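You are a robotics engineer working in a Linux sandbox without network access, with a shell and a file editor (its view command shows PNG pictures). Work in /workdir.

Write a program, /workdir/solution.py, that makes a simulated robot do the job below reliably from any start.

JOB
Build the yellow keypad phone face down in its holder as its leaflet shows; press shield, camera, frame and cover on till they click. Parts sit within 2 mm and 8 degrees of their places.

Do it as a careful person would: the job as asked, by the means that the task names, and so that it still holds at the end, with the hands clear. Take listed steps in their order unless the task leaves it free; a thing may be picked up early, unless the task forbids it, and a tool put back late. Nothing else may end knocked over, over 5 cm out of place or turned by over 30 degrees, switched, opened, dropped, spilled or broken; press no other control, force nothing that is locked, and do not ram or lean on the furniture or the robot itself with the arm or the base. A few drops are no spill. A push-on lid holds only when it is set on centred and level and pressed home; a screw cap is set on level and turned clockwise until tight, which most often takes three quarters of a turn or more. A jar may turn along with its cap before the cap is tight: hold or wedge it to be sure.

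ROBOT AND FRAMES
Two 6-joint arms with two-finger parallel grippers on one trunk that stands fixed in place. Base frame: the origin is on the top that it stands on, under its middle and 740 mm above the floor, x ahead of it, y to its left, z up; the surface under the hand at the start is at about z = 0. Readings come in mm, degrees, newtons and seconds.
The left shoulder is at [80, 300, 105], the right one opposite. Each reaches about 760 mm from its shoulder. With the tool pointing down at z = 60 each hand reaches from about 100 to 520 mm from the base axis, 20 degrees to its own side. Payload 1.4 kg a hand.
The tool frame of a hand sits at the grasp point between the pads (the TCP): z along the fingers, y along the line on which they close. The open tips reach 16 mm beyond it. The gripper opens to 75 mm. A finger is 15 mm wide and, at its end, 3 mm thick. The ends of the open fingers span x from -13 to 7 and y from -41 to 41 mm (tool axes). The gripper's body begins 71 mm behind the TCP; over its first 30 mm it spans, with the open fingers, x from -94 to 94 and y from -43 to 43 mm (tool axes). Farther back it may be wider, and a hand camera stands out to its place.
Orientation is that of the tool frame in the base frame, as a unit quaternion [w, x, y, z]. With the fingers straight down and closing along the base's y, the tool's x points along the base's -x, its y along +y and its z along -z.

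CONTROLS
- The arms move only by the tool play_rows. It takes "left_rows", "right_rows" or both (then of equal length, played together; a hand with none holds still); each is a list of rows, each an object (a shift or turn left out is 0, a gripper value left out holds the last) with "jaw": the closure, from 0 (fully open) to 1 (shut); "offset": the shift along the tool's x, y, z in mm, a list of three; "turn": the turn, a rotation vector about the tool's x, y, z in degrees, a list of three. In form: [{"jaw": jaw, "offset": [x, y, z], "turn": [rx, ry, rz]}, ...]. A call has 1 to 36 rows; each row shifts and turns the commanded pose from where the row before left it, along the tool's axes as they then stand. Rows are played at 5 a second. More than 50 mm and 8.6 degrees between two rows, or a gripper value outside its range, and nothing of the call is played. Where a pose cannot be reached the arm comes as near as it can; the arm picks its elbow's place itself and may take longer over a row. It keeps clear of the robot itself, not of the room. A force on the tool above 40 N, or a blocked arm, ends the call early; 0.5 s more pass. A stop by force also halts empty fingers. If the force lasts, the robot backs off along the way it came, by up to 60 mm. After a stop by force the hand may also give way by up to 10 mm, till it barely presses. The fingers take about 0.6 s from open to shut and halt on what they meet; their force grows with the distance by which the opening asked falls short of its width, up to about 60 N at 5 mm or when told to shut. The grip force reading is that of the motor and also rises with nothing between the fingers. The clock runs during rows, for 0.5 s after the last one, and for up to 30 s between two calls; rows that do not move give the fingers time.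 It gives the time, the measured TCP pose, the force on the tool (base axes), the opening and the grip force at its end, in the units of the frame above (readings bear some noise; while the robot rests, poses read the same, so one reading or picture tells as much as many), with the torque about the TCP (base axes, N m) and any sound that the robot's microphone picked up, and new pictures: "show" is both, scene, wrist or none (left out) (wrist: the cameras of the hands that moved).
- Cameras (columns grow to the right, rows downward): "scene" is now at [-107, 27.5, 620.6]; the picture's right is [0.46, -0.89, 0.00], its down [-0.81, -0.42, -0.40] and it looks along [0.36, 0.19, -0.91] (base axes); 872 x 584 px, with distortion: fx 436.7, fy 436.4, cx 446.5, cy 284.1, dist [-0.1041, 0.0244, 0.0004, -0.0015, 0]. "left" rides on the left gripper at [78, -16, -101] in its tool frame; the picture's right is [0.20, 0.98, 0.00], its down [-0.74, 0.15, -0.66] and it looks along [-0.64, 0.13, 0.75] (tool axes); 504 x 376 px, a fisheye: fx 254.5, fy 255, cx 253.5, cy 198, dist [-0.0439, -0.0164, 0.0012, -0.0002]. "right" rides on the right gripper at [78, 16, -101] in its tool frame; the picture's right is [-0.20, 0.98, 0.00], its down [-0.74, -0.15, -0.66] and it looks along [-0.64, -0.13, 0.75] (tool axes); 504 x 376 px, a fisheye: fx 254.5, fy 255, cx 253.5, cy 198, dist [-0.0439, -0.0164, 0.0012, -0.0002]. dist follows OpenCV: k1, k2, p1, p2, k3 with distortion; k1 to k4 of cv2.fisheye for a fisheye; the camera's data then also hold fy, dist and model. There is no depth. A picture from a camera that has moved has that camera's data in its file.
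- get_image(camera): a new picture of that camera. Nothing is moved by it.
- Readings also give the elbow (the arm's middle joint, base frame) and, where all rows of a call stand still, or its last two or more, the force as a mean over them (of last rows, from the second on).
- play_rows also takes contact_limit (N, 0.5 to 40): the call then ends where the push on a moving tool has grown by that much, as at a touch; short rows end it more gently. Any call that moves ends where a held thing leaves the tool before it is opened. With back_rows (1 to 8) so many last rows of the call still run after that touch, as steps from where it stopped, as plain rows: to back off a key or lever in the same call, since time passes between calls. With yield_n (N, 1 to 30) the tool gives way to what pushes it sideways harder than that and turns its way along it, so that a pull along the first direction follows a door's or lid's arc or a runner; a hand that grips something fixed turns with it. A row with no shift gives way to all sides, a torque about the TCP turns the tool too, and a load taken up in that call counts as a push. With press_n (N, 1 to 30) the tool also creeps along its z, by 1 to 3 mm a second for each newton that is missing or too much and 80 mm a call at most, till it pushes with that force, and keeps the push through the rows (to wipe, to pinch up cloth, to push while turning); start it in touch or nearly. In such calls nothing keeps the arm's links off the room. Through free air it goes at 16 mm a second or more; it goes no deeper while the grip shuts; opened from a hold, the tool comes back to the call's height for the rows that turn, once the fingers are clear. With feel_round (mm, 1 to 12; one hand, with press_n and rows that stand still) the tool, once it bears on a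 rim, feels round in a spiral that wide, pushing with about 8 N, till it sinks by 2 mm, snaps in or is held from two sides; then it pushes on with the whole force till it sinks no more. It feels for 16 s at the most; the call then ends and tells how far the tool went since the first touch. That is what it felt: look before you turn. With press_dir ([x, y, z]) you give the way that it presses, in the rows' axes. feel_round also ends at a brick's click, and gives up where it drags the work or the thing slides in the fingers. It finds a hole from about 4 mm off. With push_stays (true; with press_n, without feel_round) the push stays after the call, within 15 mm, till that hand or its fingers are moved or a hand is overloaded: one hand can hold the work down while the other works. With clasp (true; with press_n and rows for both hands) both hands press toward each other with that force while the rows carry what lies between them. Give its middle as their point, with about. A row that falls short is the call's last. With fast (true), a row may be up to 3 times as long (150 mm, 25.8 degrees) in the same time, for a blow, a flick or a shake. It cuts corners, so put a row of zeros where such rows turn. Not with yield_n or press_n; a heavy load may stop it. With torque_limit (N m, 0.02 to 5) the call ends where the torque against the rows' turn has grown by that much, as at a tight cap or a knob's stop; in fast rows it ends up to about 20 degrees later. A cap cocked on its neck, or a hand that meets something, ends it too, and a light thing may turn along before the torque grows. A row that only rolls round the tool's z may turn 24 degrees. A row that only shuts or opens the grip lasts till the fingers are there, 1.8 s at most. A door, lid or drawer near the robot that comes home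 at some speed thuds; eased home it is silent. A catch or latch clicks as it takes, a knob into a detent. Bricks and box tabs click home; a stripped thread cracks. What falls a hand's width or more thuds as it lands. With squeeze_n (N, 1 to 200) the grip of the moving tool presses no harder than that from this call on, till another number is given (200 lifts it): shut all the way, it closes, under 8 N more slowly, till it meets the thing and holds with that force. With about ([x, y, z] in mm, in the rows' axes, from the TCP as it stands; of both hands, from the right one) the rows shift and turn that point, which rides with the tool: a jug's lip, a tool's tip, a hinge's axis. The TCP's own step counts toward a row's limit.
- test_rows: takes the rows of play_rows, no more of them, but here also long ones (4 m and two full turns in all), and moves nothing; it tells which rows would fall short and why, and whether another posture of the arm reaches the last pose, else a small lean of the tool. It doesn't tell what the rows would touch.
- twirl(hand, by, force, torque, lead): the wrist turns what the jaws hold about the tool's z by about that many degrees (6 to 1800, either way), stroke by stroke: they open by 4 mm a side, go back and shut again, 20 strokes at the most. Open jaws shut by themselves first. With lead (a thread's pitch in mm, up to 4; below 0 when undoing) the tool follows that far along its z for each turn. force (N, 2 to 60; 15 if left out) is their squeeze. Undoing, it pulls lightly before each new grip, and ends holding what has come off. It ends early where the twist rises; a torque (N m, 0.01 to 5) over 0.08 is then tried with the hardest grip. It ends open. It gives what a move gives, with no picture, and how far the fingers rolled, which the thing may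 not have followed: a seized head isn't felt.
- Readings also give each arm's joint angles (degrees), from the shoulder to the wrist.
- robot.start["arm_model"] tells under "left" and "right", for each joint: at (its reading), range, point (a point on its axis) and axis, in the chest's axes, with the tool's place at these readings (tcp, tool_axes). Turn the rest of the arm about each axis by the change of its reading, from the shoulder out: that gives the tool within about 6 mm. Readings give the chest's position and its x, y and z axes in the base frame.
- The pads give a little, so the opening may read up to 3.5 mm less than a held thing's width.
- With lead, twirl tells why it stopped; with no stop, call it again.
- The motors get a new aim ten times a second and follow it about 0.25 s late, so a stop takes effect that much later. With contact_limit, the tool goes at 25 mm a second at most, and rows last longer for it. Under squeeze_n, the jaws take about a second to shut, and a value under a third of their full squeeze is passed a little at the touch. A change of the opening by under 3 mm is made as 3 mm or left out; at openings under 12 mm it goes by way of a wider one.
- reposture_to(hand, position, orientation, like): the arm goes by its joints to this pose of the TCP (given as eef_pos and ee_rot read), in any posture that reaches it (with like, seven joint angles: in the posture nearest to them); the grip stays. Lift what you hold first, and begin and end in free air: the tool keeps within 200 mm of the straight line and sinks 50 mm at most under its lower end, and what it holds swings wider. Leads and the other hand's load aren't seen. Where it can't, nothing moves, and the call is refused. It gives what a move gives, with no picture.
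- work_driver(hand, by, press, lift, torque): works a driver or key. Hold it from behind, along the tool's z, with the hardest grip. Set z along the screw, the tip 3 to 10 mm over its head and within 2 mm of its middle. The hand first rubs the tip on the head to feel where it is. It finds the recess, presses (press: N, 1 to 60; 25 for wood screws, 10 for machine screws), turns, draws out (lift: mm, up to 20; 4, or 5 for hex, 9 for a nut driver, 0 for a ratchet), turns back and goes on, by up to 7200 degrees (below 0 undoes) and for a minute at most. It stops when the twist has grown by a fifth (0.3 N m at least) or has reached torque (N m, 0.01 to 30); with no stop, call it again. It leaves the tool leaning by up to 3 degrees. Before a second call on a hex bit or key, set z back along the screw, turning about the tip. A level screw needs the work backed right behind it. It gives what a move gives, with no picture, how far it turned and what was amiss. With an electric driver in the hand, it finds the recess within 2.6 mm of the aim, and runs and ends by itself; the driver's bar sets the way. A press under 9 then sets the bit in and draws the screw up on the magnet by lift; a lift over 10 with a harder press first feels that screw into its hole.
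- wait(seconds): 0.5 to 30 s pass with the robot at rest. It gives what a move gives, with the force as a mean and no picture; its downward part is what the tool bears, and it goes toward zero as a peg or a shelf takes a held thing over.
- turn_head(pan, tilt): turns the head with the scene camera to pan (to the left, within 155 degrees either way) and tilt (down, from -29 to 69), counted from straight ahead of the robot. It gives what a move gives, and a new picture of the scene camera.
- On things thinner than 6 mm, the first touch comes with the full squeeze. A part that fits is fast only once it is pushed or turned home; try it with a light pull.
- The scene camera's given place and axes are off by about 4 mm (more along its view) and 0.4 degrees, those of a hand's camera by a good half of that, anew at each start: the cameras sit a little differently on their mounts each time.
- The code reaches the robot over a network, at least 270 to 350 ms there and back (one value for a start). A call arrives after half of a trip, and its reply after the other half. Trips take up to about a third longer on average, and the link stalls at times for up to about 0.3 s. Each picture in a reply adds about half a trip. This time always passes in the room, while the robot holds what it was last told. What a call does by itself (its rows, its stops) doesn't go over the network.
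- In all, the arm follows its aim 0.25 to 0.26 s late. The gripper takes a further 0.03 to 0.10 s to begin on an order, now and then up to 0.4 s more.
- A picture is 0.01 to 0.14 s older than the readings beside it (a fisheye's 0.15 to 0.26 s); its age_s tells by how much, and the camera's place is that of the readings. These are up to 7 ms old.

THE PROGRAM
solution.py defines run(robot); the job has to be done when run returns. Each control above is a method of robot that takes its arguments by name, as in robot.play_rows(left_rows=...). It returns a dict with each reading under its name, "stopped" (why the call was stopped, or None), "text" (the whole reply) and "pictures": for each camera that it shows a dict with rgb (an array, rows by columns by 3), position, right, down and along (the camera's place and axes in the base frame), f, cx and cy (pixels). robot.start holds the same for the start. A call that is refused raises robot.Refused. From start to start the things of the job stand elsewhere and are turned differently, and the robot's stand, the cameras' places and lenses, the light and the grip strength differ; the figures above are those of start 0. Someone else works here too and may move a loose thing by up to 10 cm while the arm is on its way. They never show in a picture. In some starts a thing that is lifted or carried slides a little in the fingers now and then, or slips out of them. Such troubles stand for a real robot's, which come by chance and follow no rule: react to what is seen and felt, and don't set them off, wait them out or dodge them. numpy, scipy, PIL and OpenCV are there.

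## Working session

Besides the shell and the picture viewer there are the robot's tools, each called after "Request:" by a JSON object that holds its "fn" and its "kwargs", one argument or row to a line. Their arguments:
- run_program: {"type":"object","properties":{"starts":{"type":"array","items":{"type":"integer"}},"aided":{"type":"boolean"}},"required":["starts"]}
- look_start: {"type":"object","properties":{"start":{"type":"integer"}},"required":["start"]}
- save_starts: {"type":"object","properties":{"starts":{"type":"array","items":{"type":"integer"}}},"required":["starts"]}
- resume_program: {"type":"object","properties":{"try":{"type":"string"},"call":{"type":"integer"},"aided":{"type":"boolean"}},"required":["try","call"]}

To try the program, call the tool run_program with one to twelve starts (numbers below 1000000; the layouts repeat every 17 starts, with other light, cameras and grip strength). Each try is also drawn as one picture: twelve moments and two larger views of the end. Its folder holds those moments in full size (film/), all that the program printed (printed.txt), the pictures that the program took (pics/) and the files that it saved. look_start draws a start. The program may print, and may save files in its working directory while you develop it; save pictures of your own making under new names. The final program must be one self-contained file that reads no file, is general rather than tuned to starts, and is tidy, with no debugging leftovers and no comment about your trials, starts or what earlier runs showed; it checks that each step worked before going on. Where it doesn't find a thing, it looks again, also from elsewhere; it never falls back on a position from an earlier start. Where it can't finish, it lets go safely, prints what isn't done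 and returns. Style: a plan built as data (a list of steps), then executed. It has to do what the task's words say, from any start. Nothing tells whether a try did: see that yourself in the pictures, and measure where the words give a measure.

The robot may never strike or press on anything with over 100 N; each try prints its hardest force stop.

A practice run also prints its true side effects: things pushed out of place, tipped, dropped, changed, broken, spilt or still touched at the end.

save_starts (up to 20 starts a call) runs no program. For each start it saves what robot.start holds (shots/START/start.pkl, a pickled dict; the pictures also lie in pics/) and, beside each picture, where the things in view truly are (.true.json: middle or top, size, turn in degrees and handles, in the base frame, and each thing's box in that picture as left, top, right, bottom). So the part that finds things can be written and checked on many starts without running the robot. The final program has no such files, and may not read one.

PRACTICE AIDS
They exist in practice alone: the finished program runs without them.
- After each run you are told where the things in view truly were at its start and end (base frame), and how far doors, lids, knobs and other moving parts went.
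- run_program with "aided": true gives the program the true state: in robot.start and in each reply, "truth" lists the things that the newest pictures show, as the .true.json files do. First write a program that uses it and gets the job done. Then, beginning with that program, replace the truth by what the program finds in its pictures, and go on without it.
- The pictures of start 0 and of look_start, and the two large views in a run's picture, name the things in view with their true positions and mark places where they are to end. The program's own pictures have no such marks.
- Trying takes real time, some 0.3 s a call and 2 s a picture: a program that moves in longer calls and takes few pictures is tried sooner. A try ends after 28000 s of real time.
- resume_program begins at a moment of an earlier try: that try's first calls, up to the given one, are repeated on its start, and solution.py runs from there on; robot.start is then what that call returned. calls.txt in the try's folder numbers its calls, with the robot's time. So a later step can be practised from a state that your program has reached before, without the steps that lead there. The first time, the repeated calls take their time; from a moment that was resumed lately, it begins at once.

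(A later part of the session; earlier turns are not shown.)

```bash
cd /workdir/dev; cat src/k_moves.py src/i_bench.py
```

```text
# ---------------------------------------------------------------- planning how to move a part

MOST_ROLL = 125.0
EASY = 30.0         # the cost up to which a move is not worth bettering
HOP = 12.0          # the cost of setting a part down on its way
# Points of the gripper's body and of the fingers' upper edges, in the hand's frame.
BODY = np.array([(x, y, 89.0) for x in (-94, -70, 60, 77, 94) for y in np.linspace(-35, 35, 5)]
                + [(x, y, z) for x, z in ((41.5, 44), (47, 51), (52, 58), (52, 74)) for y in (-30, -20, -10, 10, 20, 30)])


@dataclass
class Berth:
    """A place where a part can be set down: its seat, or somewhere to take hold of it anew."""
    host: str
    place: np.ndarray
    seat: bool = False
    tip: float = 0.0        # by how much the part is tipped over as it is set down
    cost: float = 0.0


@dataclass
class Grasp:
    hold: np.ndarray        # the hand's pose in the part's frame
    kind: tuple             # the axis along which the fingers close, which way round the hand is, and how it leans
    opening: float
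    least: float            # the least opening at which the shut fingers hold the part soundly
    clearance: float        # how far the hand could go down from there
    final: bool             # whether it will do for seating or tipping the part
    cost: float


@dataclass
class Move:
    name: str
    hand: Hand
    grasp: Grasp
    berth: Berth
    cost: float = 0.0


def hold_for(part, axis, yaw, pitch, shift, tips):
    """The hand's pose in a part's frame, with the pads' touching patch at `shift` from the middle of its sides."""
    lean = np.radians(abs(pitch))
    patch = min(5.5, 0.5 * min(part.size[2] - tips, 3.0) / max(np.tan(lean), 1e-3))
    middle = flat(0, 0, tips + patch * np.sin(lean), yaw - 90 * axis) @ hand_pose((shift, 0, 0), 0, pitch)
    return middle @ pose((6.4 - patch if pitch >= 0 else patch - 4.6, 0, 0))


def landing(name, hold, tip):
    """How a held part leans as it is set down on a rack: tipped on purpose, or else so far that the hand need not lean."""
    pitch = np.degrees(np.arcsin(hold[2, 0]))
    if tip:
        lean = turn("x" if name.endswith(SIDE) else hold[:3, 1], -tip)
    else:
        lean = turn(hold[:3, 1], pitch - np.clip(pitch, -5, 30))
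    return pose((0, 0, -(underside(name) @ lean[2]).min() - min(0.0, lean[2, 2]) * PARTS[name].size[2]), lean)


@functools.cache
def finger_sweep(width, opening):
    """Points of the space through which the fingers shut from an opening to a width, in the hand's frame."""
    points = []
    for height in (0, 1.5, 3, 5, 8, 12, 18, 26, 36):
        (near, _), _, (far, outer), _ = finger_section(height, opening, 1)
        x, y = np.meshgrid(*(np.linspace(a, b, 2 + int((b - a) / 2)) for a, b in ((near, far), (width / 2 + 1, outer))))
        points += [np.c_[x.ravel(), side * y.ravel(), np.full(x.size, height)] for side in (-1, 1)]
    return np.vstack(points)


class Planner:
    """Chooses the hand, the grasp and the place to go to for a part that is on the map."""

    def __init__(self, bench, name, misses=None, without=None):
        self.bench, self.world, self.name, self.part, self.misses = bench, bench.world, name, PARTS[name], misses or Counter()
        self.relief = Relief(bench.world, name, without)
        corners = np.vstack([carry(self.world.pose(fixture), np.pad(LOOKS[fixture][0][0], ((0, 0), (0, 1)))) for fixture in FIXTURES])
        self.span = corners[:, 1].min(), corners[:, 1].max()

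    def plan(self, final=True):
        """A move straight to a goal if that is easy, or else to a place from which it is; None if there is none."""
        source = self.world.pose(self.name)
        direct = self.best(source, self.goals(self.spaces())) if final else None
        if direct and direct.cost < EASY * (1 if self.part.host else 3):
            return direct
        return min(filter(None, (direct, self.best(source, self.stages()))), key=lambda move: move.cost, default=None)

    def clearing(self, move):
        """A move that takes away a neighbour which makes this move hard or rules it out, or None."""
        here = self.world.pose(self.name)[:3, 3]
        for name in PARTS:
            if name != self.name and self.world.parents.get(name, "holder") in (None, BIG, SMALL):
                if np.linalg.norm(self.world.pose(name)[:3, 3] - here) < radius_of(name) + radius_of(self.name) + 12:
                    freed, planner = Planner(self.bench, self.name, self.misses, name).plan(), Planner(self.bench, name)
                    if freed and (move is None or freed.cost < move.cost - 25):
                        berths = [berth for berth in planner.stages() if np.linalg.norm(self.place_of(berth)[:3, 3] - here) > 45]
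                        return planner.best(self.world.pose(name), berths)
        return None

    def goals(self, spaces):
        """The part's seats; or, if it is not the right way up, free places where it is tipped one face further."""
        part = self.part
        if part.host:
            return [Berth(part.host, flat(*part.seat, spin), True) for spin in range(0, 360, part.same)]
        balance = np.degrees(np.arctan2(min(part.size[:2]), part.size[2]))
        tips = [45] if self.name.endswith(SIDE) else [tip for tip in range(95, 60, -5) if tip > balance + 5]
        return [Berth(space.host, space.place, tip=tip, cost=1.5 * (tips[0] - tip)) for space in spaces for tip in tips]

    def spaces(self):
        """Free places on the racks."""
        part, small, berths = self.part, radius_of(self.name) < 35, []
        for other in filter(lambda other: other.rack, PARTS.values()):
            spare = min(np.subtract(other.size, part.size)[:2])
            if other.rack == BIG or small and (other is part or spare > (10 if part.tips[0] >= 0 else -4)):
                spot = (*other.slot, 6 if small and other.rack == BIG else RACK_TOP)
                berths += [Berth(other.rack, flat(*spot, yaw)) for yaw in range(0, 360, 45 if small and other.size[0] > 30 else 180)]
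        return [berth for berth in berths if self.relief.gaps(self.place_of(berth), underside(self.name, -3)).min() > -1.5]

    def stages(self):
        """Free places on the racks, each with the cost of going on from there to a goal."""
        berths = self.spaces()
        for berth in berths:
            onward = self.best(self.place_of(berth), self.goals([berth]), easy=True)
            berth.cost = HOP + (onward.cost if onward else 200)
        return berths

    def place_of(self, berth):
        return self.world.pose(berth.host) @ berth.place

    def grasps(self, source, easy):
        """The grasps whose fingers keep clear of everything round a part that lies in this pose."""
        part, missed = self.part, 0 if easy else min(sum(self.misses.values()), 2)
        tips, give = np.mean(part.tips) - 0.5 * missed * (part.tips[1] < 0), min(part.give + 0.3 * missed, 3.5)
        pitches = range(0, 26, 5) if easy and part.host else range(-45, 61, 5)
        for axis in range(2 if part.size[1] < OPEN - 8 else 1):
            width, scale = part.size[axis], max(1.0, part.size[1 - axis] / 20)
            sweeps = [(width + margin, finger_sweep(width, width + margin)) for margin in (12, 6, 3.5)]
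            rank = part.grips.find("xy"[axis])
            for yaw, pitch, shift in itertools.product((90, 270), pitches, (0,) if easy else (0, 2, -2, 4, -4)):
                hold = hold_for(part, axis, yaw, pitch, shift * scale, tips)
                for tight, (opening, sweep) in enumerate(sweeps):
                    clearance = self.relief.gaps(source @ hold, sweep).min()
                    lift = max(0.0, 0.3 - clearance)
                    if tips + lift < max(part.size[2] - 0.7, 0.45):
                        plain = abs(shift * scale) <= 2 and tips + lift < part.tips[1] + 0.3 and abs(pitch) <= 35
                        kind = axis, yaw, int(pitch / 25)
                        cost = (abs(pitch) + 3 * (pitch < 0) + 8 * max(rank, 0) + 3 * abs(shift) + 6 * tight + 10 * lift
                                + 20 * self.misses[kind] * (not easy))
                        final = rank >= 0 and (plain or not part.host)
                        yield Grasp(raised(hold, lift), kind, opening, width - give, clearance + lift, final, cost)
                    if lift == 0:
                        break

    def awkwardness(self, hand, place):
        """What a pose of the hand costs: for the wrist's roll, the arm's reach, and the gripper low over unknown ground."""
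        roll = abs(wrap(yaw_of(place) - hand.bearing(place[:3, 3])))
        if roll > MOST_ROLL or self.relief.gaps(place, BODY).min() < 3:
            return np.inf
        x, y, z = carry(place, [(-90, 0, 100), (90, 0, 95), (52, 0, 58)]).T
        outside = np.max([0 * y, self.span[0] - y, y - self.span[1], (x - FAR + 35) * (z < 60)], axis=0)
        risk = (outside[:2] * np.interp(z[:2], (60, 100), (0.7, 0.25))).max() + min(outside[2], 50) * np.interp(z[2], (10, 45), (1.5, 0))
        return 0.02 * roll + 0.01 * hand.distance(place[:3, 3]) + hand.stretch(place) + risk

    def best(self, source, berths, easy=False):
        """The cheapest move from a pose to one of some berths. With `easy`, only the plainest grasps are tried."""
        targets, options = [self.place_of(berth) for berth in berths], []
        seat, tips = any(berth.seat for berth in berths), {berth.tip for berth in berths}
        for grasp in self.grasps(source, easy):
            holds = {tip: grasp.hold if seat else landing(self.name, grasp.hold, tip) @ grasp.hold for tip in tips}
            holds = {tip: hold for tip, hold in holds.items() if hold[2, 2] > 0.5 and (grasp.final or not (seat or tip))}
            for hand in self.bench.hands if holds else []:
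                cost = grasp.cost + self.awkwardness(hand, source @ grasp.hold)
                options += [(cost + berth.cost, grasp, hand, berth, target @ holds[berth.tip])
                            for berth, target in zip(berths, targets) if berth.tip in holds and cost < np.inf]
        best, reaches = None, {}
        for cost, grasp, hand, berth, end in sorted(options, key=lambda option: option[0]):
            if best and cost >= best.cost:
                break
            key, width = (id(grasp), hand), self.part.size[grasp.kind[0]]
            cost += self.awkwardness(hand, end) if reaches.get(key, True) else np.inf
            if cost < (best.cost if best else np.inf):
                reaches[key] = key in reaches or self.bench.reaches(hand, source @ grasp.hold)
                room = seat or self.relief.gaps(end, finger_sweep(width, width + 8)).min() > -1.0
                if reaches[key] and room and self.bench.reaches(hand, end):
                    best = Move(self.name, hand, grasp, berth, cost)
        return best
# ---------------------------------------------------------------- moving and looking

CLEAR = 56.0            # height at which the finger ends travel over the work
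HIGH = 115.0            # height at which they clear everything else on the table
SLID = doubt_of(1.5, 0.02, 1.0, 0.05, 3, 0.05)      # in the hand's frame
SHIFTED = doubt_of(1.5, 1.5, 1.0, 3, 3, 3)


class Bench:
    """The two hands and the map, with the moves and looks that all steps share."""

    def __init__(self, robot):
        self.robot, self.world = robot, Map()
        self.hands = [Hand(robot, self.world, side) for side in ("left", "right")]
        self.active = None

    def park(self, hand):
        way = 1 if hand.side == "left" else -1
        up = hand.over(hand.angles, max(0.0, HIGH - hand.place[2, 3]))
        hand.drive(hand.stance(hand_pose((240, 485 * way, 150), 45 * way, 25)), [up])
        if self.active is hand:
            self.active = None

    def make_way(self, hand):
        if self.active not in (None, hand):
            self.park(self.active)

    def cramped(self, place):
        """Whether the gripper's body is close to the foot of an arm with the hand in this pose."""
        return place[2, 3] < 100 and min(hand.distance(carry(place, (0, 0, 100))) for hand in self.hands) < 200

    def reaches(self, hand, goal):
        if not hand.reaches(goal):
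            return False
        if self.cramped(goal):
            self.make_way(hand)
            return hand.permits(goal)
        return True

    def travel(self, hand, goal, rise, **options):
        """Up, across and down to some height over a pose, with the other hand out of the way."""
        self.make_way(hand)
        self.active, here, there = hand, hand.place, hand.stance(goal)
        cruise = HIGH if self.cramped(here) or self.cramped(goal) else np.clip(max(here[2, 3], goal[2, 3]), CLEAR, HIGH)
        stops = [hand.over(hand.angles, max(0.0, cruise - here[2, 3])), hand.over(there, max(rise, cruise - goal[2, 3]))]
        near = np.linalg.norm((goal - here)[:2, 3]) < 45 and here[2, 3] > goal[2, 3] + rise - 14 and not self.cramped(goal)
        hand.drive(hand.over(there, rise), [] if near else stops, look=True, **options)

    def hover(self, point, height, roll=0):
        """Points the nearer hand at a point from some height over it, as steeply as it can. Returns that hand."""
        for hand in sorted(self.hands, key=lambda hand: hand.distance(point) - 60 * (hand is self.active)):
            for pitch in (0, 5, 10, -10, 15, 20, -20, 25, 30, 35, 40):
                goal = hand_pose(point, hand.bearing(point), pitch) @ flat(0, 0, height / np.cos(np.radians(pitch)), roll)
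                if self.reaches(hand, goal):
                    self.travel(hand, goal, 0, opening=OPEN)
                    return hand
        raise Trouble("no hand gets over that place")

    def circle(self, hand):
        """Rolls the wrist to either side, and yields before and after each turn: the camera has then moved."""
        middle = hand.angles
        yield
        for side in (1, -1):
            angles = middle + 40 * side * ROLL
            if self.reaches(hand, hand.true_pose(angles)[0]):
                with contextlib.suppress(Trouble):
                    hand.drive(angles, look=True)
                yield

    def view(self, hand):
        """A picture of the hand's camera, whose place is corrected by the fixtures that it shows.

        A false match of the first fixture spoils the others, so where they disagree each is tried as the first.
        """
        world, picture = self.world, hand.picture()
        picture.hidden |= grow(picture.fingers, 2)
        before, outcomes = world.snapshot(), []
        for first in range(len(FIXTURES)):
            world.restore(before)
            fits = [observe(world, picture, name, None) for name in FIXTURES[first:] + FIXTURES[:first]]
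            outcomes.append((sum(found.likeness * found.taken for found in fits), world.snapshot()))
            if all(found.surprise < 4.5 and (found.taken or found.seen < 0.3) for found in fits):
                break
        world.restore(max(outcomes, key=lambda outcome: outcome[0])[1])
        picture.place = world.pose(picture.camera)
        return picture

    def sight(self, hand, names, slack=None):
        """Looks with a hand's camera at things and at what they lie on. Returns the fit of each."""
        world, picture = self.world, hand.picture()
        hidden = grow(picture.fingers, 2).astype(np.uint8)
        if hand.holding:
            hidden |= cover_of(world, picture, hand.holding)
        lying = [name for name in names if name != hand.holding]
        stack = stack_of(world, lying[0]) if lying else [None]
        for lower, upper in zip(stack, stack[1:]):
            observe(world, picture, lower, hidden, without=upper if len(lying) == 1 and stack[0] == "holder" else None)
        fits = {name: observe(world, picture, name, hidden, slack=slack) for name in lying}
        if hand.holding in names:
            turned = adjoint(world.pose(hand.side, hand.holding))
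            fits[hand.holding] = observe(world, picture, hand.holding, grow(picture.fingers, 1).astype(np.uint8),
                                         slack=turned @ SLID @ turned.T, over=stack[0])
        return fits

    def look(self, hand, *names, slack=None):
        """Tells whether all these things are seen where they should be, unless they are out of view."""
        return all(found.taken or found.seen < 0.15 for found in self.sight(hand, names, slack).values())

    def fingertip(self, name, spot, hands=None):
        """The hand that best reaches a spot on a thing with its shut fingers, and its pose in the thing's frame."""
        point = carry(self.world.pose(name), spot)
        options = [(hand, hand_pose(point, hand.bearing(point), pitch) @ pose((6.4 if pitch else 1, 0, 0)))
                   for hand in hands or self.hands for pitch in range(0, 31, 5)]
        costs = [tilt_of(goal) + hand.stretch(goal) + 4 * (hand is not self.active) for hand, goal in options]
        for hand, goal in (options[index] for index in np.argsort(costs)):
            if self.reaches(hand, goal):
                return hand, inv(self.world.pose(name)) @ goal
        raise Trouble(f"no hand reaches the {name}")

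    def touch(self, hand, name, stand):
        """Sets the shut fingers gently on a thing, with the hand in this pose of the thing's frame."""
        def goal():
            return self.world.pose(name) @ stand

        self.travel(hand, goal(), 24, opening=0, squeeze_n=10)
        if not self.look(hand, name):
            raise Trouble(f"the {name} is not to be seen")
        hand.drive(hand.stance(goal()) + hand.shoulder(6), look=True)
        for _ in range(3):
            self.look(hand, name)
            if hand.trim(goal(), 0.8, 10):
                break
        hand.sink(hand.place[2, 3] - goal()[2, 3] + 1, look=True)
        self.look(hand, name)
        say('  touch', name, err(hand, goal()), hand.reply[hand.side + '_contact_force'])

    def feel(self, hand, name, stand, within):
        """Takes in that the hand bears on something, and so stands as high as this pose in a thing's frame."""
        error = hand.place[2, 3] - (self.world.pose(name) @ stand)[2, 3]
        say('  feel', name, error)
        if abs(error) < within:
            place = inv(self.world.pose(name)) @ raised(hand.place, -error)
            self.world.measure(name, hand.side, place, (99, 99, 0.2, 99, 99, 99))
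```

```bash
cd /workdir/dev; cat src/j_find.py; cat x_dev.py
```

```text
# ---------------------------------------------------------------- finding a part that may lie anywhere

LOW = 48.0                      # height of the finger ends over a part for a close look
SURE, LIKELY = 0.45, 0.25       # how well a picture shows a part, where 1 is perfectly
FAR = 545.0                     # the leaflet stands beyond this
ASKANCE = (75, -75)             # rolls of the wrist for looking behind things
LEANS = [(np.cos(angle), np.sin(angle), 0) for angle in np.radians(np.arange(0, 360, 60))]


@dataclass
class Lead:
    promise: float
    posture: str            # the part's name, with the way that it lies unless that is the right way up
    place: np.ndarray
    roll: float = 0.0       # of the wrist when it was seen


def postures_of(name):
    return [posture for posture in (name, name + SIDE, name + OVER) if posture in PARTS]


def leans(posture, place):
    return np.radians(tilt_of(place)) * radius_of(posture) > 1.7


def loose_doubt(posture, place):
    """Pictures hardly tell the tilt of a small or plain thing: it is taken to lie level unless it is seen to lean."""
    tilt = 8 if radius_of(posture) > 12 and PARTS[posture].host else 4 if leans(posture, place) else 0.7
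    return doubt_of(4, 4, 6, tilt, tilt, 10)


def promise(posture, found):
    """How surely a fit shows a part. On its side or upside down, it shows little but its outline and colour."""
    bare = 0.75 * found.outline * min(1.0, found.seen / 0.6)
    likeness = found.likeness if PARTS[posture].host else max(found.likeness, bare) - 0.08
    return likeness * found.tone * np.clip(found.match / 0.4, 0, 1)


def resting_places(relief, eye, posture, place):
    """A pose, and the one on the same line of sight at which the part lies on top of something else."""
    top, points = carry(place, (0, 0, PARTS[posture].size[2])), underside(posture) / 3
    for rise in np.arange(40 - place[2, 3], 3, -1):
        nearer = pose((eye - top) * rise / (eye - top)[2]) @ place
        if np.median(relief.gaps(nearer, points)) < 0.5:
            return [place, nearer]
    return [place]


def sightings(world, view, postures, plane, reach, leaning):
    """Leads to where a view shows a part on or over a level plane, within reach of its origin; the best first."""
    backdrops = {fixture: (Shape(assemble(world, fixture)), inv(view.place) @ world.pose(fixture)) for fixture in FIXTURES}
    pixel, relief, leads = np.linalg.norm((view.place - plane)[:3, 3]) / view.focal[0], Relief(world), []
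    for posture in postures:
        shape, radius = Shape(LOOKS[posture]), radius_of(posture)
        cell = max(0.8 * pixel, radius / 16)
        yaws = np.arange(0, PARTS[posture].same, min(30, np.degrees(2.5 * cell / radius)))
        places = [place for _, thing in search(view, shape, inv(view.place) @ plane, reach, yaws, cell, count=3)
                  for place in resting_places(relief, view.place[:3, 3], posture, view.place @ thing)]
        propped = []
        for axis in LEANS if leaning and not posture.endswith(SIDE) else []:
            half = np.abs(np.cross(axis, (0, 0, 1))) @ PARTS[posture].size / 2
            rise = min(0.45 * half, 14)
            lean = pose(rotation=turn(axis, np.degrees(np.arcsin(rise / half))))
            propped += search(view, shape, inv(view.place) @ raised(plane, rise), reach, yaws, cell, count=2, lean=lean)
        for place in places + [view.place @ thing for _, thing in sorted(propped, key=lambda pair: -pair[0])[:4]]:
            backdrop = backdrops.get(fixture_at(world, place, radius + 5))
            thing, doubt = inv(view.place) @ place, loose_doubt(posture, place)
            rough = fit(view, shape, thing, doubt, 1.5 * cell, backdrop=backdrop, rounds=6)
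            fine = fit(view, shape, thing, doubt, max(0.7 * pixel, radius / 50), rough.place, backdrop=backdrop, rounds=6)
            leads.append(Lead(promise(posture, fine) - 0.04 * leans(posture, place), posture, view.place @ fine.place))
    return sorted(leads, key=lambda lead: -lead.promise)


def triangulate(world, views, lead):
    """A lead as several views bear it out, worked out on a map of its own."""
    sketch, posture = Map(), lead.posture
    for name in LOOKS:
        if name in world.places:
            sketch.put(name, world.parents[name], world.places[name], np.zeros((6, 6)))
    parent = fixture_at(world, lead.place, radius_of(posture) + 5)
    sketch.put(posture, parent, inv(world.pose(parent)) @ lead.place, np.eye(6))
    for _ in range(2):
        sketch.reserve(posture, loose_doubt(posture, lead.place))
        promises = []
        for view in views:
            sketch.put(view.camera, None, view.place, doubt_of(0.3, 0.3, 0.3, 0.08, 0.08, 0.08))
            found = observe(sketch, view, posture, None, least=0.25)
            promises.append(promise(posture, found) * found.taken)
    place = sketch.pose(posture)
    return Lead(np.sort(promises)[-2:].mean() - oddness(Relief(world), posture, place), posture, place)


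def oddness(relief, posture, place):
    """What speaks against a pose: that the part would be sunk in something, afloat, or leaning on nothing."""
    points = underside(posture, 1.5)
    gaps, upper = relief.gaps(place, points), points @ place[2, :3] > 0
    propped = 0.04 + 0.08 * (gaps[upper].min() > 2) if leans(posture, place) else 0
    return propped + np.interp(-np.median(gaps), (2, 5), (0, 0.4)) + np.interp(gaps.min(), (3, 8), (0, 0.1))


def weigh_up(world, views, name, lead):
    """The lead that several views bear out best, of those near a given one."""
    bottom = max(carry(lead.place, underside(lead.posture))[:, 2].min(), 0)
    near = sightings(world, views[0], postures_of(name), flat(*lead.place[:2, 3], bottom), 14 + radius_of(name) / 4, True)
    kinds = {(other.posture, leans(other.posture, other.place)): other for other in reversed(near)}
    rivals = near[:3] + [other for other in kinds.values() if other.promise > near[0].promise - 0.2]
    leads = [triangulate(world, views, one) for one in {id(one): one for one in [lead] + rivals}.values()]
    return max(leads, key=lambda one: one.promise)


def right_way(views, name, lead):
    """A lead, turned over if the marks of the part's top are not on the face where it has them."""
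    if name + OVER not in PARTS:
        return lead
    standing = lead.posture == name + SIDE
    other = lead.posture if standing else name if lead.posture == name + OVER else name + OVER
    shapes = Shape(LOOKS[lead.posture]), Shape(moved(LOOKS[other], 0, 0, 0, 180 * standing))
    votes = np.array([preference(view, shapes, inv(view.place) @ lead.place) for view in views])
    say('  way', lead.posture, votes[:, 0].sum() / votes[:, 1].sum(), votes[:, 0] / (votes[:, 1] + 1e-6), votes[:, 1])
    benefit = {name: 0.35, name + OVER: -0.35}.get(lead.posture, 0.0)
    if votes[:, 0].sum() + benefit * votes[:, 1].sum() > 0:
        return lead
    return Lead(lead.promise, other, lead.place @ flat(0, 0, 0, 180 * standing))


def settle(world, name):
    """Takes in that a part rests on what is under it, and that it lies level unless it is propped up."""
    relief, place, points = Relief(world, name), world.pose(name), underside(name, 1.5)
    level = not leans(name, place)
    place, tilt = (flat(*place[:3, 3], yaw_of(place)), 0.3) if level else (place, 99)
    gaps = relief.gaps(place, points)
    gaps = gaps[np.abs(gaps) < 3.5]
    rest = raised(place, -np.percentile(gaps, 25 if level else 0)) if len(gaps) else place
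    world.measure(None, name, rest, (99, 99, (0.3 if level else 1.0) if len(gaps) else 99, tilt, tilt, 99))


class Finder:
    """Searches the table with the hands' cameras for parts that are not on the map."""

    def __init__(self, bench):
        self.bench, self.world = bench, bench.world
        self.leads, self.hints, self.round = {name: [] for name in PARTS if PARTS[name].host}, {}, None

    def lose(self, posture, close_by=False):
        """Takes a part off the map, with all that lies in it, and keeps in mind where it was."""
        for child in self.world.children(posture):
            self.lose(child)
        name = next(name for name in self.leads if posture in postures_of(name))
        place = self.world.pose(posture)
        self.hints[name], self.leads[name] = place[:2, 3], [Lead(1.0, posture, place)] * close_by
        self.world.forget(posture)

    def posture(self, name):
        return next((posture for posture in postures_of(name) if posture in self.world.places), None)

    def find(self, name):
        """Makes sure that a part is on the map, and returns the name under which it is there."""
        if not self.posture(name) and not any(self.tour(name, *tour) for tour in self.tours(name)):
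            raise Stuck(f"the {name} is nowhere to be seen")
        return self.posture(name)

    def raster(self, xs, ys):
        middle = self.world.pose("holder")[1, 3]
        return [(x, middle + y) for column, y in enumerate(ys) for x in xs[::-1 if column % 2 else 1]]

    def usual_round(self):
        """The places about the holder, going on from the one that was looked at last."""
        self.round = self.round or deque(self.raster((160, 310, 460), (30, -120, -270, 180)))
        for _ in range(len(self.round)):
            self.round.rotate(-1)
            yield self.round[-1]

    def tours(self, name):
        """Places to look at, and rolls of the wrist: where the part was last, round that, and then all over the table."""
        if name in self.hints:
            hint = self.hints.pop(name)
            yield [hint], [0]
            yield [hint + offset for offset in ((-60, -60), (60, -60), (60, 60), (-60, 60))], [0]
            yield [hint], ASKANCE
        yield self.usual_round(), [0]
        yield [carry(self.world.pose(rack), spot)[:2] for rack, spots in RACK_HALVES.items() for spot in spots], ASKANCE
        yield self.raster((150, 240, 380, 460), (-45, -195, -320, 105, 255, 405)), [0]
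        yield self.usual_round(), ASKANCE

    def tour(self, name, spots, rolls):
        if self.follow(name, SURE):
            return True
        for x, y in spots:
            for roll in rolls:
                self.scout(name, np.array((np.clip(x, 150, 460), y, 0)), roll)
                if self.follow(name, SURE):
                    return True
        return self.follow(name, LIKELY)

    def scout(self, wanted, spot, roll):
        """Looks at a place from high up, and notes leads to all parts that are missing."""
        try:
            view = self.bench.view(self.bench.hover(spot, HIGH, roll))
        except Trouble:
            return
        holder, planes = self.world.pose("holder"), [(flat(*spot[:2], 2), 110)]
        if np.abs(holder[:2, 3] - spot[:2]).max() < 130:
            planes.append((raised(holder, -Relief(self.world).gaps(holder, underside("shell")).mean()), 70))
        for name, leads in self.leads.items():
            for plane, reach in planes if not self.posture(name) else []:
                found = sightings(self.world, view, postures_of(name) if name == wanted else [name], plane, reach, name == wanted)
                leads += [replace(lead, roll=roll) for lead in found if lead.promise > LIKELY and lead.place[0, 3] < FAR]
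                say(' scout', np.array(spot), roll, name, [(l.posture[-4:], round(float(l.promise), 2), l.place[:3, 3].round().tolist()) for l in found[:2]])

    def follow(self, name, least):
        """Goes after the best few leads of at least this promise. Tells whether one led to the part."""
        for _ in range(3):
            lead = max(self.leads[name], key=lambda lead: lead.promise, default=None)
            if lead is None or lead.promise < least:
                break
            self.leads[name] = [other for other in self.leads[name] if np.linalg.norm((other.place - lead.place)[:2, 3]) > 15]
            if self.confirm(name, lead):
                return True
        return False

    def confirm(self, name, lead):
        """Looks at a lead from three sides, high up and then close by, and puts the part on the map if it is there."""
        bench, world, least, roll = self.bench, self.world, LIKELY + 0.05, lead.roll
        for close in (False, True) if lead.promise < 1 else [True]:
            point = lead.place[:3, 3]
            try:
                hand = bench.hover(point, LOW if close else HIGH - point[2], roll)
            except Trouble:
                return False
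            views = [bench.view(hand) for _ in bench.circle(hand)]
            lead = weigh_up(world, views, name, lead)
            say(' confirm', lead.posture, lead.promise, step_of(lead.place), tilt_of(lead.place), len(views), true(name))
            if lead.promise < least or not -8 < lead.place[2, 3] < 50:
                return False
            least = LIKELY if lead.promise > SURE + 0.1 else SURE
        lead = right_way(views, name, lead)
        world.put(lead.posture, hand.camera, inv(views[-1].place) @ lead.place, doubt_of(0.7, 0.7, 1.5, 2, 2, 2))
        world.hand_to(lead.posture, fixture_at(world, lead.place, radius_of(name) + 5))
        settle(world, lead.posture)
        say(' FOUND', lead.posture, world.parents[lead.posture], step_of(world.pose(lead.posture)), true(name))
        return True
# ---- development harness
import pickle, time, traceback, copy
np.set_printoptions(linewidth=220,suppress=True,precision=2)
NAMES={'shell':'front shell','keypad':'rubber keypad','display':'display module','earpiece':'blue earpiece','board':'circuit board','lamp':'torch lamp','motor':'vibration motor','speaker':'ringer speaker','sim':'sim card','battery':'green battery','shield':'shield can','camera':'square camera','frame':'inner frame','cover':'battery cover'}
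CAP=globals().get("CAP",800); WALL=[]; LOG=[]; TRUTH={}; LINES=[]
def slim(o):
    d={k:v for k,v in o.items() if k!='pictures'}
    d['pictures']={c:dict(p,rgb=cv2.imencode('.png',np.asarray(p['rgb']))[1].tobytes()) for c,p in (o.get('pictures') or {}).items()}
    return d
def say(*a):
    LINES.append('[%d] '%(len(LOG)-1)+' '.join(('%.2f'%x if isinstance(x,float) else str(x)) for x in a))
class Spy:
    def __init__(s,robot):
        s._r=robot; s.start=robot.start; s.Refused=robot.Refused; LOG.append(('start',{},slim(robot.start))); s._t(robot.start)
    def _t(s,o):
        for t in o.get('truth') or []: TRUTH[t['name']]=t
    def __getattr__(s,n):
        def f(**k):
            if len(LOG)>CAP: raise SystemError('call cap')
            t0=time.time(); o=getattr(s._r,n)(**k); WALL.append(time.time()-t0); LOG.append((n,k,slim(o))); s._t(o); return o
        return f
OBS=[]; T0=time.time()
_observe=observe
def observe(world,picture,name,hidden,without=None,*a,**k):
    g=world.pose(name,picture.camera); snap=(dict(world.parents),dict(world.places)); n0=len(LINES)
    f=_observe(world,picture,name,hidden,without,*a,**k)
    if not world.arms: return f
    OBS.append(dict(i=len(LOG)-1,camera=picture.camera,name=name,without=without,guess=g,fit=(f.place,f.information,f.match,f.seen),snap=snap,root=world.pose(root_of(world,name),picture.camera),hidden=None if hidden is None else np.packbits(hidden)))
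    if f.seen>0: say('   see',name,'m',f.match,'l',f.likeness,'v',f.seen,'s',float(getattr(f,'surprise',0)),step_of(inv(g)@f.place))
    return f
def finish():
    say('END cpu',time.process_time(),'wall in calls',sum(WALL),'all',time.time()-T0); print('calls',len(LOG),'troubles',sum('TROUBLE' in l for l in LINES)-1)
    open('lines.txt','w').write('\n'.join(LINES)+'\n'); pickle.dump((LOG,OBS),open('log.pkl','wb'))
def tpose(t): return flat(*t['centre'][:2],t['foot_top_z'][0],t['yaw'])
def sounds(o): return [l for l in o['text'].split('\n') if not l.startswith(('left','right','time','chest','head'))]
def err(h,goal): return np.r_[h.place[:3,3]-goal[:3,3],rotvec(h.place[:3,:3]@goal[:3,:3].T)]
def true(name):
    t=TRUTH.get(NAMES.get(name.split()[0]),{}); return [t.get(k) for k in('centre','foot_top_z','yaw','tilt')]
_run=run
def experiment(robot): _run(robot)
def run(real):
    robot=Spy(real)
    try: experiment(robot)
    except Exception: print(traceback.format_exc()[-500:]); say(traceback.format_exc())
    finish()
```

```bash
cd /workdir/dev; cat src/g_hand.py; cat src/0_head.py; for d in ../runs/037_start*; do echo $d; grep -v "   see\|scout" $d/lines.txt | grep -E "TRIAL|TROUBLE|pick err|in hand" | cut -c1-160; done
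```

```text
# ---------------------------------------------------------------- the hands

DRAG = np.array([0.37, 0.09, 0.48, 0.42, 0.48, 0.46])   # friction: how far each joint trails its command
REACH_DRAG = 0.0021                                     # and the shoulder farther, for each mm that the hand reaches out
SAG = np.array([0, 0.08, 0.13, 0, 0, 0])                # how far each joint hangs under its command
STIFFNESS = np.radians([80, 80, 80, 20, 20, 20])        # N m for a degree
# Errors of an arm's readings: joint offsets, joint gains per 100 degrees, the foot's pose, and what those leave over.
OFFSET, GAIN, FOOT, LOOSE = slice(0, 6), slice(6, 12), slice(12, 18), slice(18, 24)
LOOSE_DOUBT = np.array([0.5, 0.5, 0.45, 0.15, 0.15, 0.12]) ** 2
ARM_DOUBT = np.diag(np.r_[np.array([0.4, 0.4, 0.5, 2.2, 1.8, 2.2] + [0.5] * 6 + [15, 15, 15, 0.2, 0.3, 0.2]) ** 2, LOOSE_DOUBT])
OPEN = 75.0
WRIST = (44, 0, 258)        # in the hand's frame
SHOULDER, ROLL, FINE_JOINTS = np.eye(6)[1], np.eye(6)[5], [1, 3, 4, 5]


class Trouble(Exception):
    """Something did not go as it should, and may be tried again."""


class Gone(Trouble):
    """A part is not where the map has it."""


class Missed(Trouble):
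    """A grasp did not take."""


class Stuck(Exception):
    """A step cannot be done."""


class Hand:
    """One arm with its gripper and camera. Goals are true poses, as far as the map knows them."""

    def __init__(self, robot, world, side):
        self.robot, self.world, self.side, self.camera = robot, world, side, side + " camera"
        self.chain = Chain(robot.start, side)
        self.angles, self.extra_drag = self.chain.rest, np.zeros(6)
        self.foot, self.holding, self.clicks = self.chain.points[0, :2], None, 0
        self.anchor(self.angles - SAG)
        self.slot = world.reserve(side, ARM_DOUBT)
        world.arms[side] = self
        world.state[self.slot][[OFFSET.start + 1, FOOT.start + 4]] = 0.7, -0.9
        world.measure(None, side, self.chain.home, (1.5, 1.5, 2.5, 50, 50, 50))
        mount = inv(self.chain.home) @ Picture(robot.start["pictures"][side], self.camera).read
        world.put(self.camera, side, mount, doubt_of(1.6, 1.6, 2.2, 0.2, 0.2, 0.2))
        world.put(side + " fingers", side, np.eye(4), np.zeros((6, 6)))
        self.note(robot.start)

    def true_pose(self, angles=None):
        """The hand's pose at these readings, and how it depends on the arm's errors."""
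        angles = self.angles if angles is None else angles
        errors, travel = self.world.state[self.slot], (angles - self.chain.rest) / 100
        angles = angles + errors[OFFSET] + errors[GAIN] * travel
        foot = pose(self.chain.points[0])
        place = foot @ nudge(errors[FOOT]) @ inv(foot) @ self.chain.hand(angles) @ nudge(errors[LOOSE])
        slope = self.chain.jacobian(angles)
        return place, np.hstack([slope, slope * travel, adjoint(inv(place) @ foot), np.eye(6)])

    @property
    def place(self):
        return self.true_pose()[0]

    def readings_for(self, goal):
        """The joint readings at which the hand truly has this pose, or None."""
        angles = self.chain.solve(goal)
        for _ in range(3):
            if angles is not None:
                angles = self.chain.solve(goal @ inv(self.true_pose(angles)[0]) @ self.chain.hand(angles), angles)
        return angles

    def reaches(self, goal):
        return self.chain.room(self.readings_for(goal)) > 2.5

    def permits(self, goal):
        """Whether the robot lets the hand come down to this pose without meeting itself."""
        angles = self.readings_for(goal)
        rows = copy.copy(self).rows([self.over(angles, max(0.0, 110 - goal[2, 3])), angles], pace=4)
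        return "every row is in reach" in self.robot.test_rows(**{self.side + "_rows": rows})["text"]

    def bearing(self, point):
        return np.degrees(np.arctan2(point[1] - self.foot[1], point[0] - self.foot[0]))

    def distance(self, point):
        return np.linalg.norm(point[:2] - self.foot)

    def note(self, reply):
        """Takes in the readings; the position, which is given more finely, refines the angles."""
        angles = np.array(reply[self.side + "_joint angles"])[self.chain.joints]
        miss = carry(HAND @ inv(self.chain.hand(angles)), reply[self.side + "_eef_pos"])
        angles = angles + np.linalg.pinv(self.chain.jacobian(angles, inv(HAND))[:3]) @ miss
        share = 0.7 * np.exp(-np.linalg.norm(angles - self.angles) / 60) if (angles != self.angles).any() else 1.0
        self.world.fade(np.arange(len(self.world.state))[self.slot][LOOSE], share, LOOSE_DOUBT)
        self.reply, self.angles, self.width = reply, angles, reply[self.side + "_width"]
        self.clicks += "snap" in reply.get("text", "")

    def anchor(self, aim):
        """Takes the robot's command to stand at these joint angles."""
        self.aim, self.command = aim, self.chain.hand(aim) @ inv(HAND)

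    def drag(self, angles):
        return DRAG + SHOULDER * REACH_DRAG * self.distance(carry(self.chain.hand(angles), (0, 0, 130))) + self.extra_drag

    def stretch(self, place):
        """What it costs that the arm is nearly straight with the hand in this pose: it then moves less finely."""
        wrist = carry(place, WRIST)
        span = np.hypot(self.distance(wrist) - 20, wrist[2] - self.chain.points[1, 2])
        return np.interp(span, (428, 445, 465, 483, 497, 516), (0, 3, 13, 32, 70, 200))

    def rows(self, aims, pace):
        """Rows that take the command through these joint angles, with the height changing evenly."""
        rows = []
        for aim in aims:
            start, end = self.chain.hand(self.aim), self.chain.hand(aim)
            way = [self.chain.hand(self.aim + share * (aim - self.aim)) for share in np.linspace(0, 1, 5)]
            legs = 4 * np.array([step_of(inv(one) @ other) for one, other in zip(way, way[1:])])
            count = int(max(np.linalg.norm(legs[:, :3], axis=1).max() / 38, np.linalg.norm(legs[:, 3:], axis=1).max() / 7,
                            np.abs(aim - self.aim).max() / 9) / pace) + 1
            for share in np.arange(1, count + 1) / count:
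                there = self.chain.hand(self.aim + share * (aim - self.aim))
                there[2, 3] = start[2, 3] + share * (end[2, 3] - start[2, 3])
                step = step_of(inv(self.command) @ there @ inv(HAND))
                offset, spin = step[:3].round(1), step[3:].round(2)
                rows.append({"offset": offset.tolist(), "turn": spin.tolist()})
                self.command = self.command @ nudge(np.r_[offset, spin])
            self.aim = aim
        return rows

    def play(self, aims, pace=1.0, opening=None, look=False, **options):
        rows = self.rows(aims, pace)
        if opening is not None:
            rows[0]["jaw"] = float(np.clip(1 - opening / OPEN, 0, 1))
        for first in range(0, len(rows), 36):
            show = {"show": "wrist"} if look and first + 36 >= len(rows) else {}
            self.note(self.robot.play_rows(**{self.side + "_rows": rows[first:first + 36]}, **show, **options))
            if self.reply["stopped"] or "out of reach" in self.reply["text"]:
                self.anchor(self.angles)
                raise Trouble(f"the {self.side} arm stopped short: {self.reply['stopped'] or 'out of reach'}")

    def drive(self, angles, by_way_of=(), **options):
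        """Takes the joints to these readings: each is led by its friction's lag, then left at ease."""
        way = angles - (by_way_of[-1] if len(by_way_of) else self.angles)
        far, moving = np.abs(way) > 1.0, np.abs(way) > 0.03
        edge = angles - SAG + np.sign(way) * self.drag(angles) * moving
        lead_in = [edge - way * min(0.5, 2.0 / np.abs(way).max())] if np.abs(way).max() > 2.5 else []
        self.play([stop - SAG for stop in by_way_of] + lead_in + [edge] * 3 + [angles - SAG], **options)
        miss = (self.angles - angles) * (np.abs(way) > 2.5 if len(by_way_of) else moving)
        near_miss = np.clip(miss, -0.5, 0.5)
        self.anchor(self.aim + np.where(far, 0.5 * np.clip(miss, -3, 3), 0.4 * near_miss))
        self.extra_drag = np.where(far, 0.7 * self.extra_drag, np.clip(self.extra_drag - 0.25 * near_miss * np.sign(way), -0.15, 0.2))

    def slopes(self, angles=None):
        """The hand's pose, and how its x, y, z and yaw in the base frame change with each joint."""
        place, slope = self.true_pose(angles)
        return place, np.vstack([place[:3, :3] @ slope[:3, OFFSET], place[2, :3] @ slope[3:, OFFSET]])

    def shoulder(self, rise, angles=None):
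        """The change of the readings by which the shoulder alone raises the hand by so much."""
        return SHOULDER * rise / self.slopes(angles)[1][2, 1]

    def over(self, angles, rise):
        """The readings at which the hand stands higher by so much: straight up, or else by the shoulder alone."""
        straight = self.readings_for(raised(self.true_pose(angles)[0], rise))
        return straight if self.chain.room(straight) > 2.5 else angles + self.shoulder(rise, angles)

    def stance(self, goal):
        angles = self.readings_for(goal)
        if self.chain.room(angles) < 1.0:
            raise Trouble(f"the {self.side} hand cannot get there")
        return angles

    def rise(self, height, **options):
        self.drive(self.angles + self.shoulder(height), **options)

    def sink(self, depth, **options):
        """Lowers the hand gently by so much, to bear with about 3 N on what it meets there."""
        self.play([self.angles - SAG + self.shoulder(-depth) + SHOULDER * (self.drag(self.angles) + 0.5)] * 4, pace=0.16, **options)

    def trim(self, goal, within, yaw_within, heights=(-np.inf, np.inf)):
        """Nudges shoulder and wrist toward the goal, unless the hand is near enough. Tells whether it was.

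        While the hand is within `heights` of the goal, only the place counts where the shoulder would set it down.
        """
        angles = self.angles.copy()
        for _ in range(3):
            place, slope = self.slopes(angles)
            error = np.r_[goal[:3, 3] - place[:3, 3], rotvec(goal[:3, :3] @ place[:3, :3].T)[2]]
            angles[FINE_JOINTS] += np.linalg.solve(slope[:, FINE_JOINTS], error)
        change = angles - self.angles
        shifts = np.linalg.norm(slope[:2], axis=0) * np.abs(change)
        level = heights[0] <= self.place[2, 3] - goal[2, 3] <= heights[1]
        wanted = np.array([False, not level, False, shifts[3] > within, shifts[4] > within, abs(change[5]) > yaw_within])
        if wanted.any():
            self.drive(self.angles + change * wanted, look=True)
        return not wanted.any()

    def ease(self):
        """The command that takes the strain off the hand and leaves it where it is."""
        return self.angles - SAG + SHOULDER * 0.3

    def leaning(self, force):
        """The command with which the hand, where it stands, pushes with this force."""
        torques = self.slopes()[1][:3].T @ force * 180 / np.pi / 1000
        return self.angles - SAG + torques / STIFFNESS + SHOULDER * self.drag(self.angles)

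    def grip(self, opening, squeeze=200, look=False):
        """Opens or shuts the fingers and waits for them."""
        rows = [{"jaw": float(np.clip(1 - opening / OPEN, 0, 1))}, {}]
        for _ in range(3):
            self.note(self.robot.play_rows(**{self.side + "_rows": rows}, squeeze_n=squeeze, **{"show": "wrist"} if look else {}))
            if abs(self.width - opening) < 3 or self.reply[self.side + "_grasp_force"] > min(squeeze, 20) / 2:
                break

    def picture(self):
        """The picture of the last reply, or else a new one, with the gripper marked as hidden."""
        reply = self.reply if self.side in (self.reply.get("pictures") or {}) else self.robot.get_image(camera=self.side)
        picture = Picture(reply["pictures"][self.side], self.camera)
        hand = self.world.pose(self.side, self.camera)
        picture.hidden |= picture.outline(carry(hand, PALM))
        picture.fingers = np.zeros_like(picture.hidden)
        for side in (-1, 1):
            sections = [np.c_[finger_section(z, self.width, side), np.full(4, z)] for z in FINGER_SECTIONS[:, 0]]
            for pair in zip(sections, sections[1:]):
                picture.fingers |= picture.outline(carry(hand, np.vstack(pair)))
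        return picture
"""Builds the yellow keypad phone face down in its holder, in the order of its leaflet.

Drawn models of the parts are aligned with the cameras' pictures. A Kalman filter holds the poses of all
things together with the errors of the arms' readings, so each look also calibrates the arm that took it.
Lengths are in mm, angles in degrees and forces in N.
"""
import contextlib
import copy
import functools
import itertools
from collections import Counter, deque
from dataclasses import dataclass, replace

import cv2
import numpy as np
from scipy.spatial.transform import Rotation
../runs/037_start0
[21] TROUBLE None
[26]   pick err [ 0.94  0.23  0.07  0.04 -0.36 -0.31]
[28]   in hand [ 1.05 -0.06 -0.05  0.04 -0.44 -0.2 ] 47.00
[44]   pick err [ 0.27 -0.03 -0.33  0.03  0.23  0.03]
[46]   in hand [-0.37 -0.03 -0.4  -0.03  0.62  0.07] 47.00
[52] TRIAL ok board 0 [[270.0, 359.0, 15.0], [13.0, 16.0], -73.0, 0]
[57]   pick err [ 0.54  0.46  0.23 -0.24 -0.47  0.01]
[59]   in hand [ 0.71 -0.04  0.19 -0.24 -0.38  0.06] 47.00
[72]   pick err [ 0.17 -0.99 -0.35 -0.19 -0.1  -0.07]
[74]   in hand [ 0.1  -0.01 -0.53 -0.02  0.05 -0.01] 47.00
[80] TRIAL ok board 0 [[271.0, 360.0, 15.0], [13.0, 16.0], -74.0, 0]
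[94]   pick err [-0.53 -0.37 -0.55  0.27 -0.58  0.56]
[100]   in hand [-2.18  0.02  0.22  0.09 -0.54 -0.12] 24.40
[117]   pick err [ 0.2   1.91 -0.08  0.63  0.   -0.22]
[122] TROUBLE the fingers did not close on the sim
[124] TRIAL miss sim 0 0.00 [[460.0, -84.0, 0.0], [0.0, 1.0], -105.0, 0]
[133]   pick err [ 0.05  0.69 -0.15 -0.43 -0.1   0.15]
[138] TROUBLE the fingers did not close on the sim
[140] TRIAL miss sim 1 0.00 [[540.0, -103.0, -735.0], [-735.0, -734.0], -111.0, 0]
    job.shift(job.finder.find(name),misses,False); say('TRIAL ok',name,k,true(name)); break
../runs/037_start1
[31]   pick err [ 0.18 -0.28  0.36 -0.04  0.07 -0.28]
[33]   in hand [ 0.2  -0.05  0.38 -0.01  0.14 -0.23] 47.40
[47]   pick err [-0.6   0.08 -0.21  0.11  0.06 -0.45]
[49]   in hand [-0.09 -0.02 -0.33  0.21  0.06  0.29] 47.00
[56] TRIAL ok board 0 [[378.0, 180.0, 15.0], [13.0, 16.0], -83.0, 0]
[60]   pick err [-0.5   0.24  0.39  0.55  0.15 -0.16]
[62]   in hand [-0.73 -0.03  0.62  0.19  0.27 -0.09] 47.00
[80]   pick err [ 1.35  0.69 -0.22  0.17 -0.23  0.11]
[82]   in hand [ 1.68 -0.02 -0.44 -0.17  0.08  0.28] 47.00
[89] TRIAL ok board 0 [[379.0, 180.0, 15.0], [13.0, 16.0], -84.0, 0]
[104]   pick err [-0.13 -0.09  0.16  0.31  0.15  0.02]
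[110]   in hand [-0.35  0.01  0.24  0.04 -0.09 -0.06] 24.30
[133]   pick err [ 0.58  0.2  -0.25  0.1  -0.01  0.2 ]
[139] TROUBLE the fingers did not close on the sim
[141] TRIAL miss sim 0 0.00 [[440.0, -248.0, 0.0], [0.0, 1.0], -91.0, 0]
[153]   pick err [-0.58  0.34 -0.3  -0.13  0.03 -0.09]
[158] TROUBLE the fingers did not close on the sim
[160] TRIAL miss sim 1 0.30 [[389.0, -245.0, -735.0], [-735.0, -734.0], -103.0, 0]
    job.shift(job.finder.find(name),misses,False); say('TRIAL ok',name,k,true(name)); break
../runs/037_start3
[22] TROUBLE None
[34]   pick err [ 0.39 -0.03  0.36 -0.08 -0.19  0.06]
[36]   in hand [ 0.63 -0.04  0.49 -0.05 -0.17  0.06] 47.20
[49]   pick err [ 0.63 -0.69 -0.22 -0.03 -0.26 -0.18]
[51]   in hand [ 0.24 -0.04 -0.18 -0.11  0.15 -0.05] 47.20
[57] TRIAL ok board 0 [[368.0, 69.0, 15.0], [13.0, 16.0], -88.0, 0]
[61]   pick err [-0.54  0.52 -0.53 -0.05  0.04  0.13]
[63]   in hand [ 0.13 -0.04 -0.56 -0.1  -0.13  0.08] 47.20
[76]   pick err [ 0.24 -0.11 -0.28 -0.24  0.04 -0.22]
[78]   in hand [ 0.16 -0.03 -0.33  0.03  0.24  0.04] 47.20
[84] TRIAL ok board 0 [[367.0, 69.0, 15.0], [13.0, 16.0], -88.0, 0]
[95]   pick err [-0.36  0.08  0.67 -0.83 -0.09  0.  ]
[101]   in hand [ 0.3  -0.01  0.66 -0.03 -0.67  0.04] 24.60
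[115]   pick err [ 0.32  0.88 -0.34  0.02  0.28  0.08]
[121] TROUBLE the fingers did not close on the sim
[123] TRIAL miss sim 0 0.00 [[472.0, -167.0, 0.0], [0.0, 1.0], -104.0, 0]
[131]   pick err [ 0.27 -0.15 -0.28 -0.03  0.1   0.03]
[136] TROUBLE the fingers did not close on the sim
[138] TRIAL miss sim 1 0.00 [[471.0, -166.0, 0.0], [0.0, 1.0], -103.0, 0]
[146]   pick err [ 0.27  0.12 -0.26  0.25 -0.04 -0.13]
[152] TROUBLE the right arm stopped short: stopped in row 2 (right hand): the held thing left the tool; the commanded pose is now the measured one
[154] TRIAL miss sim 2 0.00 [[471.0, -166.0, 0.0], [0.0, 1.0], -103.0, 0]
../runs/037_start5
[20] TROUBLE None
[34]   pick err [-0.19  0.16 -0.16  0.26  0.07  0.02]
[36]   in hand [ 0.05 -0.03 -0.43  0.14  0.13  0.1 ] 47.20
[49]   pick err [-0.75 -0.63 -0.21  0.21  0.03 -0.07]
[51] TROUBLE the left arm stopped short: stopped in row 4 (left hand): the held thing left the tool; the commanded pose is now the measured one
[53] TRIAL miss board 0 0.00 [[400.0, 109.0, 2.0], [0.0, 3.0], -117.0, 0]
[63]   pick err [ 0.48  0.44 -0.22 -0.11  0.21  0.1 ]
[65] TROUBLE the left arm stopped short: stopped in row 4 (left hand): the held thing left the tool; the commanded pose is now the measured one
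[67] TRIAL miss board 1 0.00 [[400.0, 110.0, 2.0], [0.0, 3.0], -117.0, 0]
[77]   pick err [-0.05 -0.34 -0.22  0.16  0.11  0.  ]
[79] TROUBLE the left arm stopped short: stopped in row 4 (left hand): the held thing left the tool; the commanded pose is now the measured one
[81] TRIAL miss board 2 0.00 [[399.0, 110.0, 2.0], [0.0, 3.0], -117.0, 0]
../runs/037_start6
[21] TROUBLE None
[30]   pick err [ 0.21 -0.27  0.37  0.97 -0.74 -0.36]
[32]   in hand [ 0.22 -0.05  0.28  0.45 -0.42 -0.44] 47.00
[46]   pick err [-0.63 -0.74 -0.1   0.3   0.24  0.1 ]
[48]   in hand [-0.12 -0.05 -0.21 -0.15 -0.13 -0.46] 47.00
[56] TRIAL ok board 0 [[419.0, 47.0, 15.0], [13.0, 16.0], -91.0, 0]
[61]   pick err [ 0.78  0.05 -0.32  0.36  0.4   0.02]
[63]   in hand [ 1.04 -0.01 -0.83  0.45  0.29  0.02] 47.00
[75]   pick err [ 0.75 -1.12 -0.09  0.12 -0.11  0.13]
[77]   in hand [ 0.84 -0.02 -0.37 -0.09 -0.06 -0.02] 47.00
[84] TRIAL ok board 0 [[417.0, 47.0, 15.0], [13.0, 16.0], -91.0, 0]
[89]   pick err [-0.04 -0.28  0.05  0.1  -0.03 -0.06]
[95]   in hand [-0.25  0.02  0.31  0.   -0.28  0.01] 24.40
[110]   pick err [ 0.05 -0.9  -0.39  0.02  0.08 -0.17]
[115] TROUBLE the fingers did not close on the sim
[117] TRIAL miss sim 0 0.00 [[472.0, -150.0, 0.0], [0.0, 1.0], -100.0, 0]
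[124]   pick err [ 0.19 -0.01 -0.3   0.03 -0.04 -0.1 ]
[129] TROUBLE the fingers did not close on the sim
[131] TRIAL miss sim 1 0.00 [[472.0, -149.0, 0.0], [0.0, 1.0], -100.0, 0]
[140]   pick err [ 0.7   0.18 -0.29  0.15  0.31  0.08]
[145] TROUBLE the fingers did not close on the sim
[147] TRIAL miss sim 2 0.00 [[475.0, -152.0, 0.0], [0.0, 1.0], -102.0, 0]
../runs/037_start9
[22] TROUBLE None
[35]   pick err [-0.1   0.13  0.56  0.01 -0.2   0.08]
[37]   in hand [-0.07 -0.06  0.55  0.06  0.02  0.12] 47.20
[49]   pick err [-0.66  0.11 -0.04 -0.05  0.13 -0.3 ]
[51]   in hand [-0.41 -0.02  0.13 -0.11  0.23  0.1 ] 47.20
[57] TRIAL ok board 0 [[404.0, 186.0, 15.0], [13.0, 16.0], -85.0, 0]
[62]   pick err [ 0.57  0.31 -0.13 -0.02 -0.05  0.21]
[64]   in hand [ 0.38 -0.05 -0.04  0.04  0.11  0.23] 47.20
[76]   pick err [-0.43 -0.23 -0.12  0.18  0.53 -0.41]
[78]   in hand [-0.14  0.    0.03 -0.11  0.38  0.07] 47.20
[87] TRIAL ok board 0 [[405.0, 186.0, 15.0], [13.0, 16.0], -85.0, 0]
[101]   pick err [-0.17  0.69 -0.47  0.56  0.26 -0.43]
[107]   in hand [-0.57  0.   -0.04  0.02  0.14 -0.03] 24.20
[129]   pick err [ 1.11  0.19 -0.29  0.3   0.16  0.06]
[135] TROUBLE the right arm stopped short: stopped in row 3 (right hand): the held thing left the tool; the commanded pose is now the measured one
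[137] TRIAL miss sim 0 0.00 [[359.0, -270.0, 0.0], [0.0, 1.0], -101.0, 0]
[160]   pick err [ 1.21 -0.36 -0.3   0.34  0.13 -0.23]
[166] TROUBLE the right arm stopped short: stopped in row 3 (right hand): the held thing left the tool; the commanded pose is now the measured one
[168] TRIAL miss sim 1 0.00 [[359.0, -270.0, 0.0], [0.0, 1.0], -101.0, 0]
[188]   pick err [ 0.6  -1.2  -0.35  0.13  0.29 -0.45]
[193] TROUBLE the fingers did not close on the sim
[195] TRIAL miss sim 2 0.00 [[395.0, -293.0, -735.0], [-735.0, -734.0], 20.0, 180]
```

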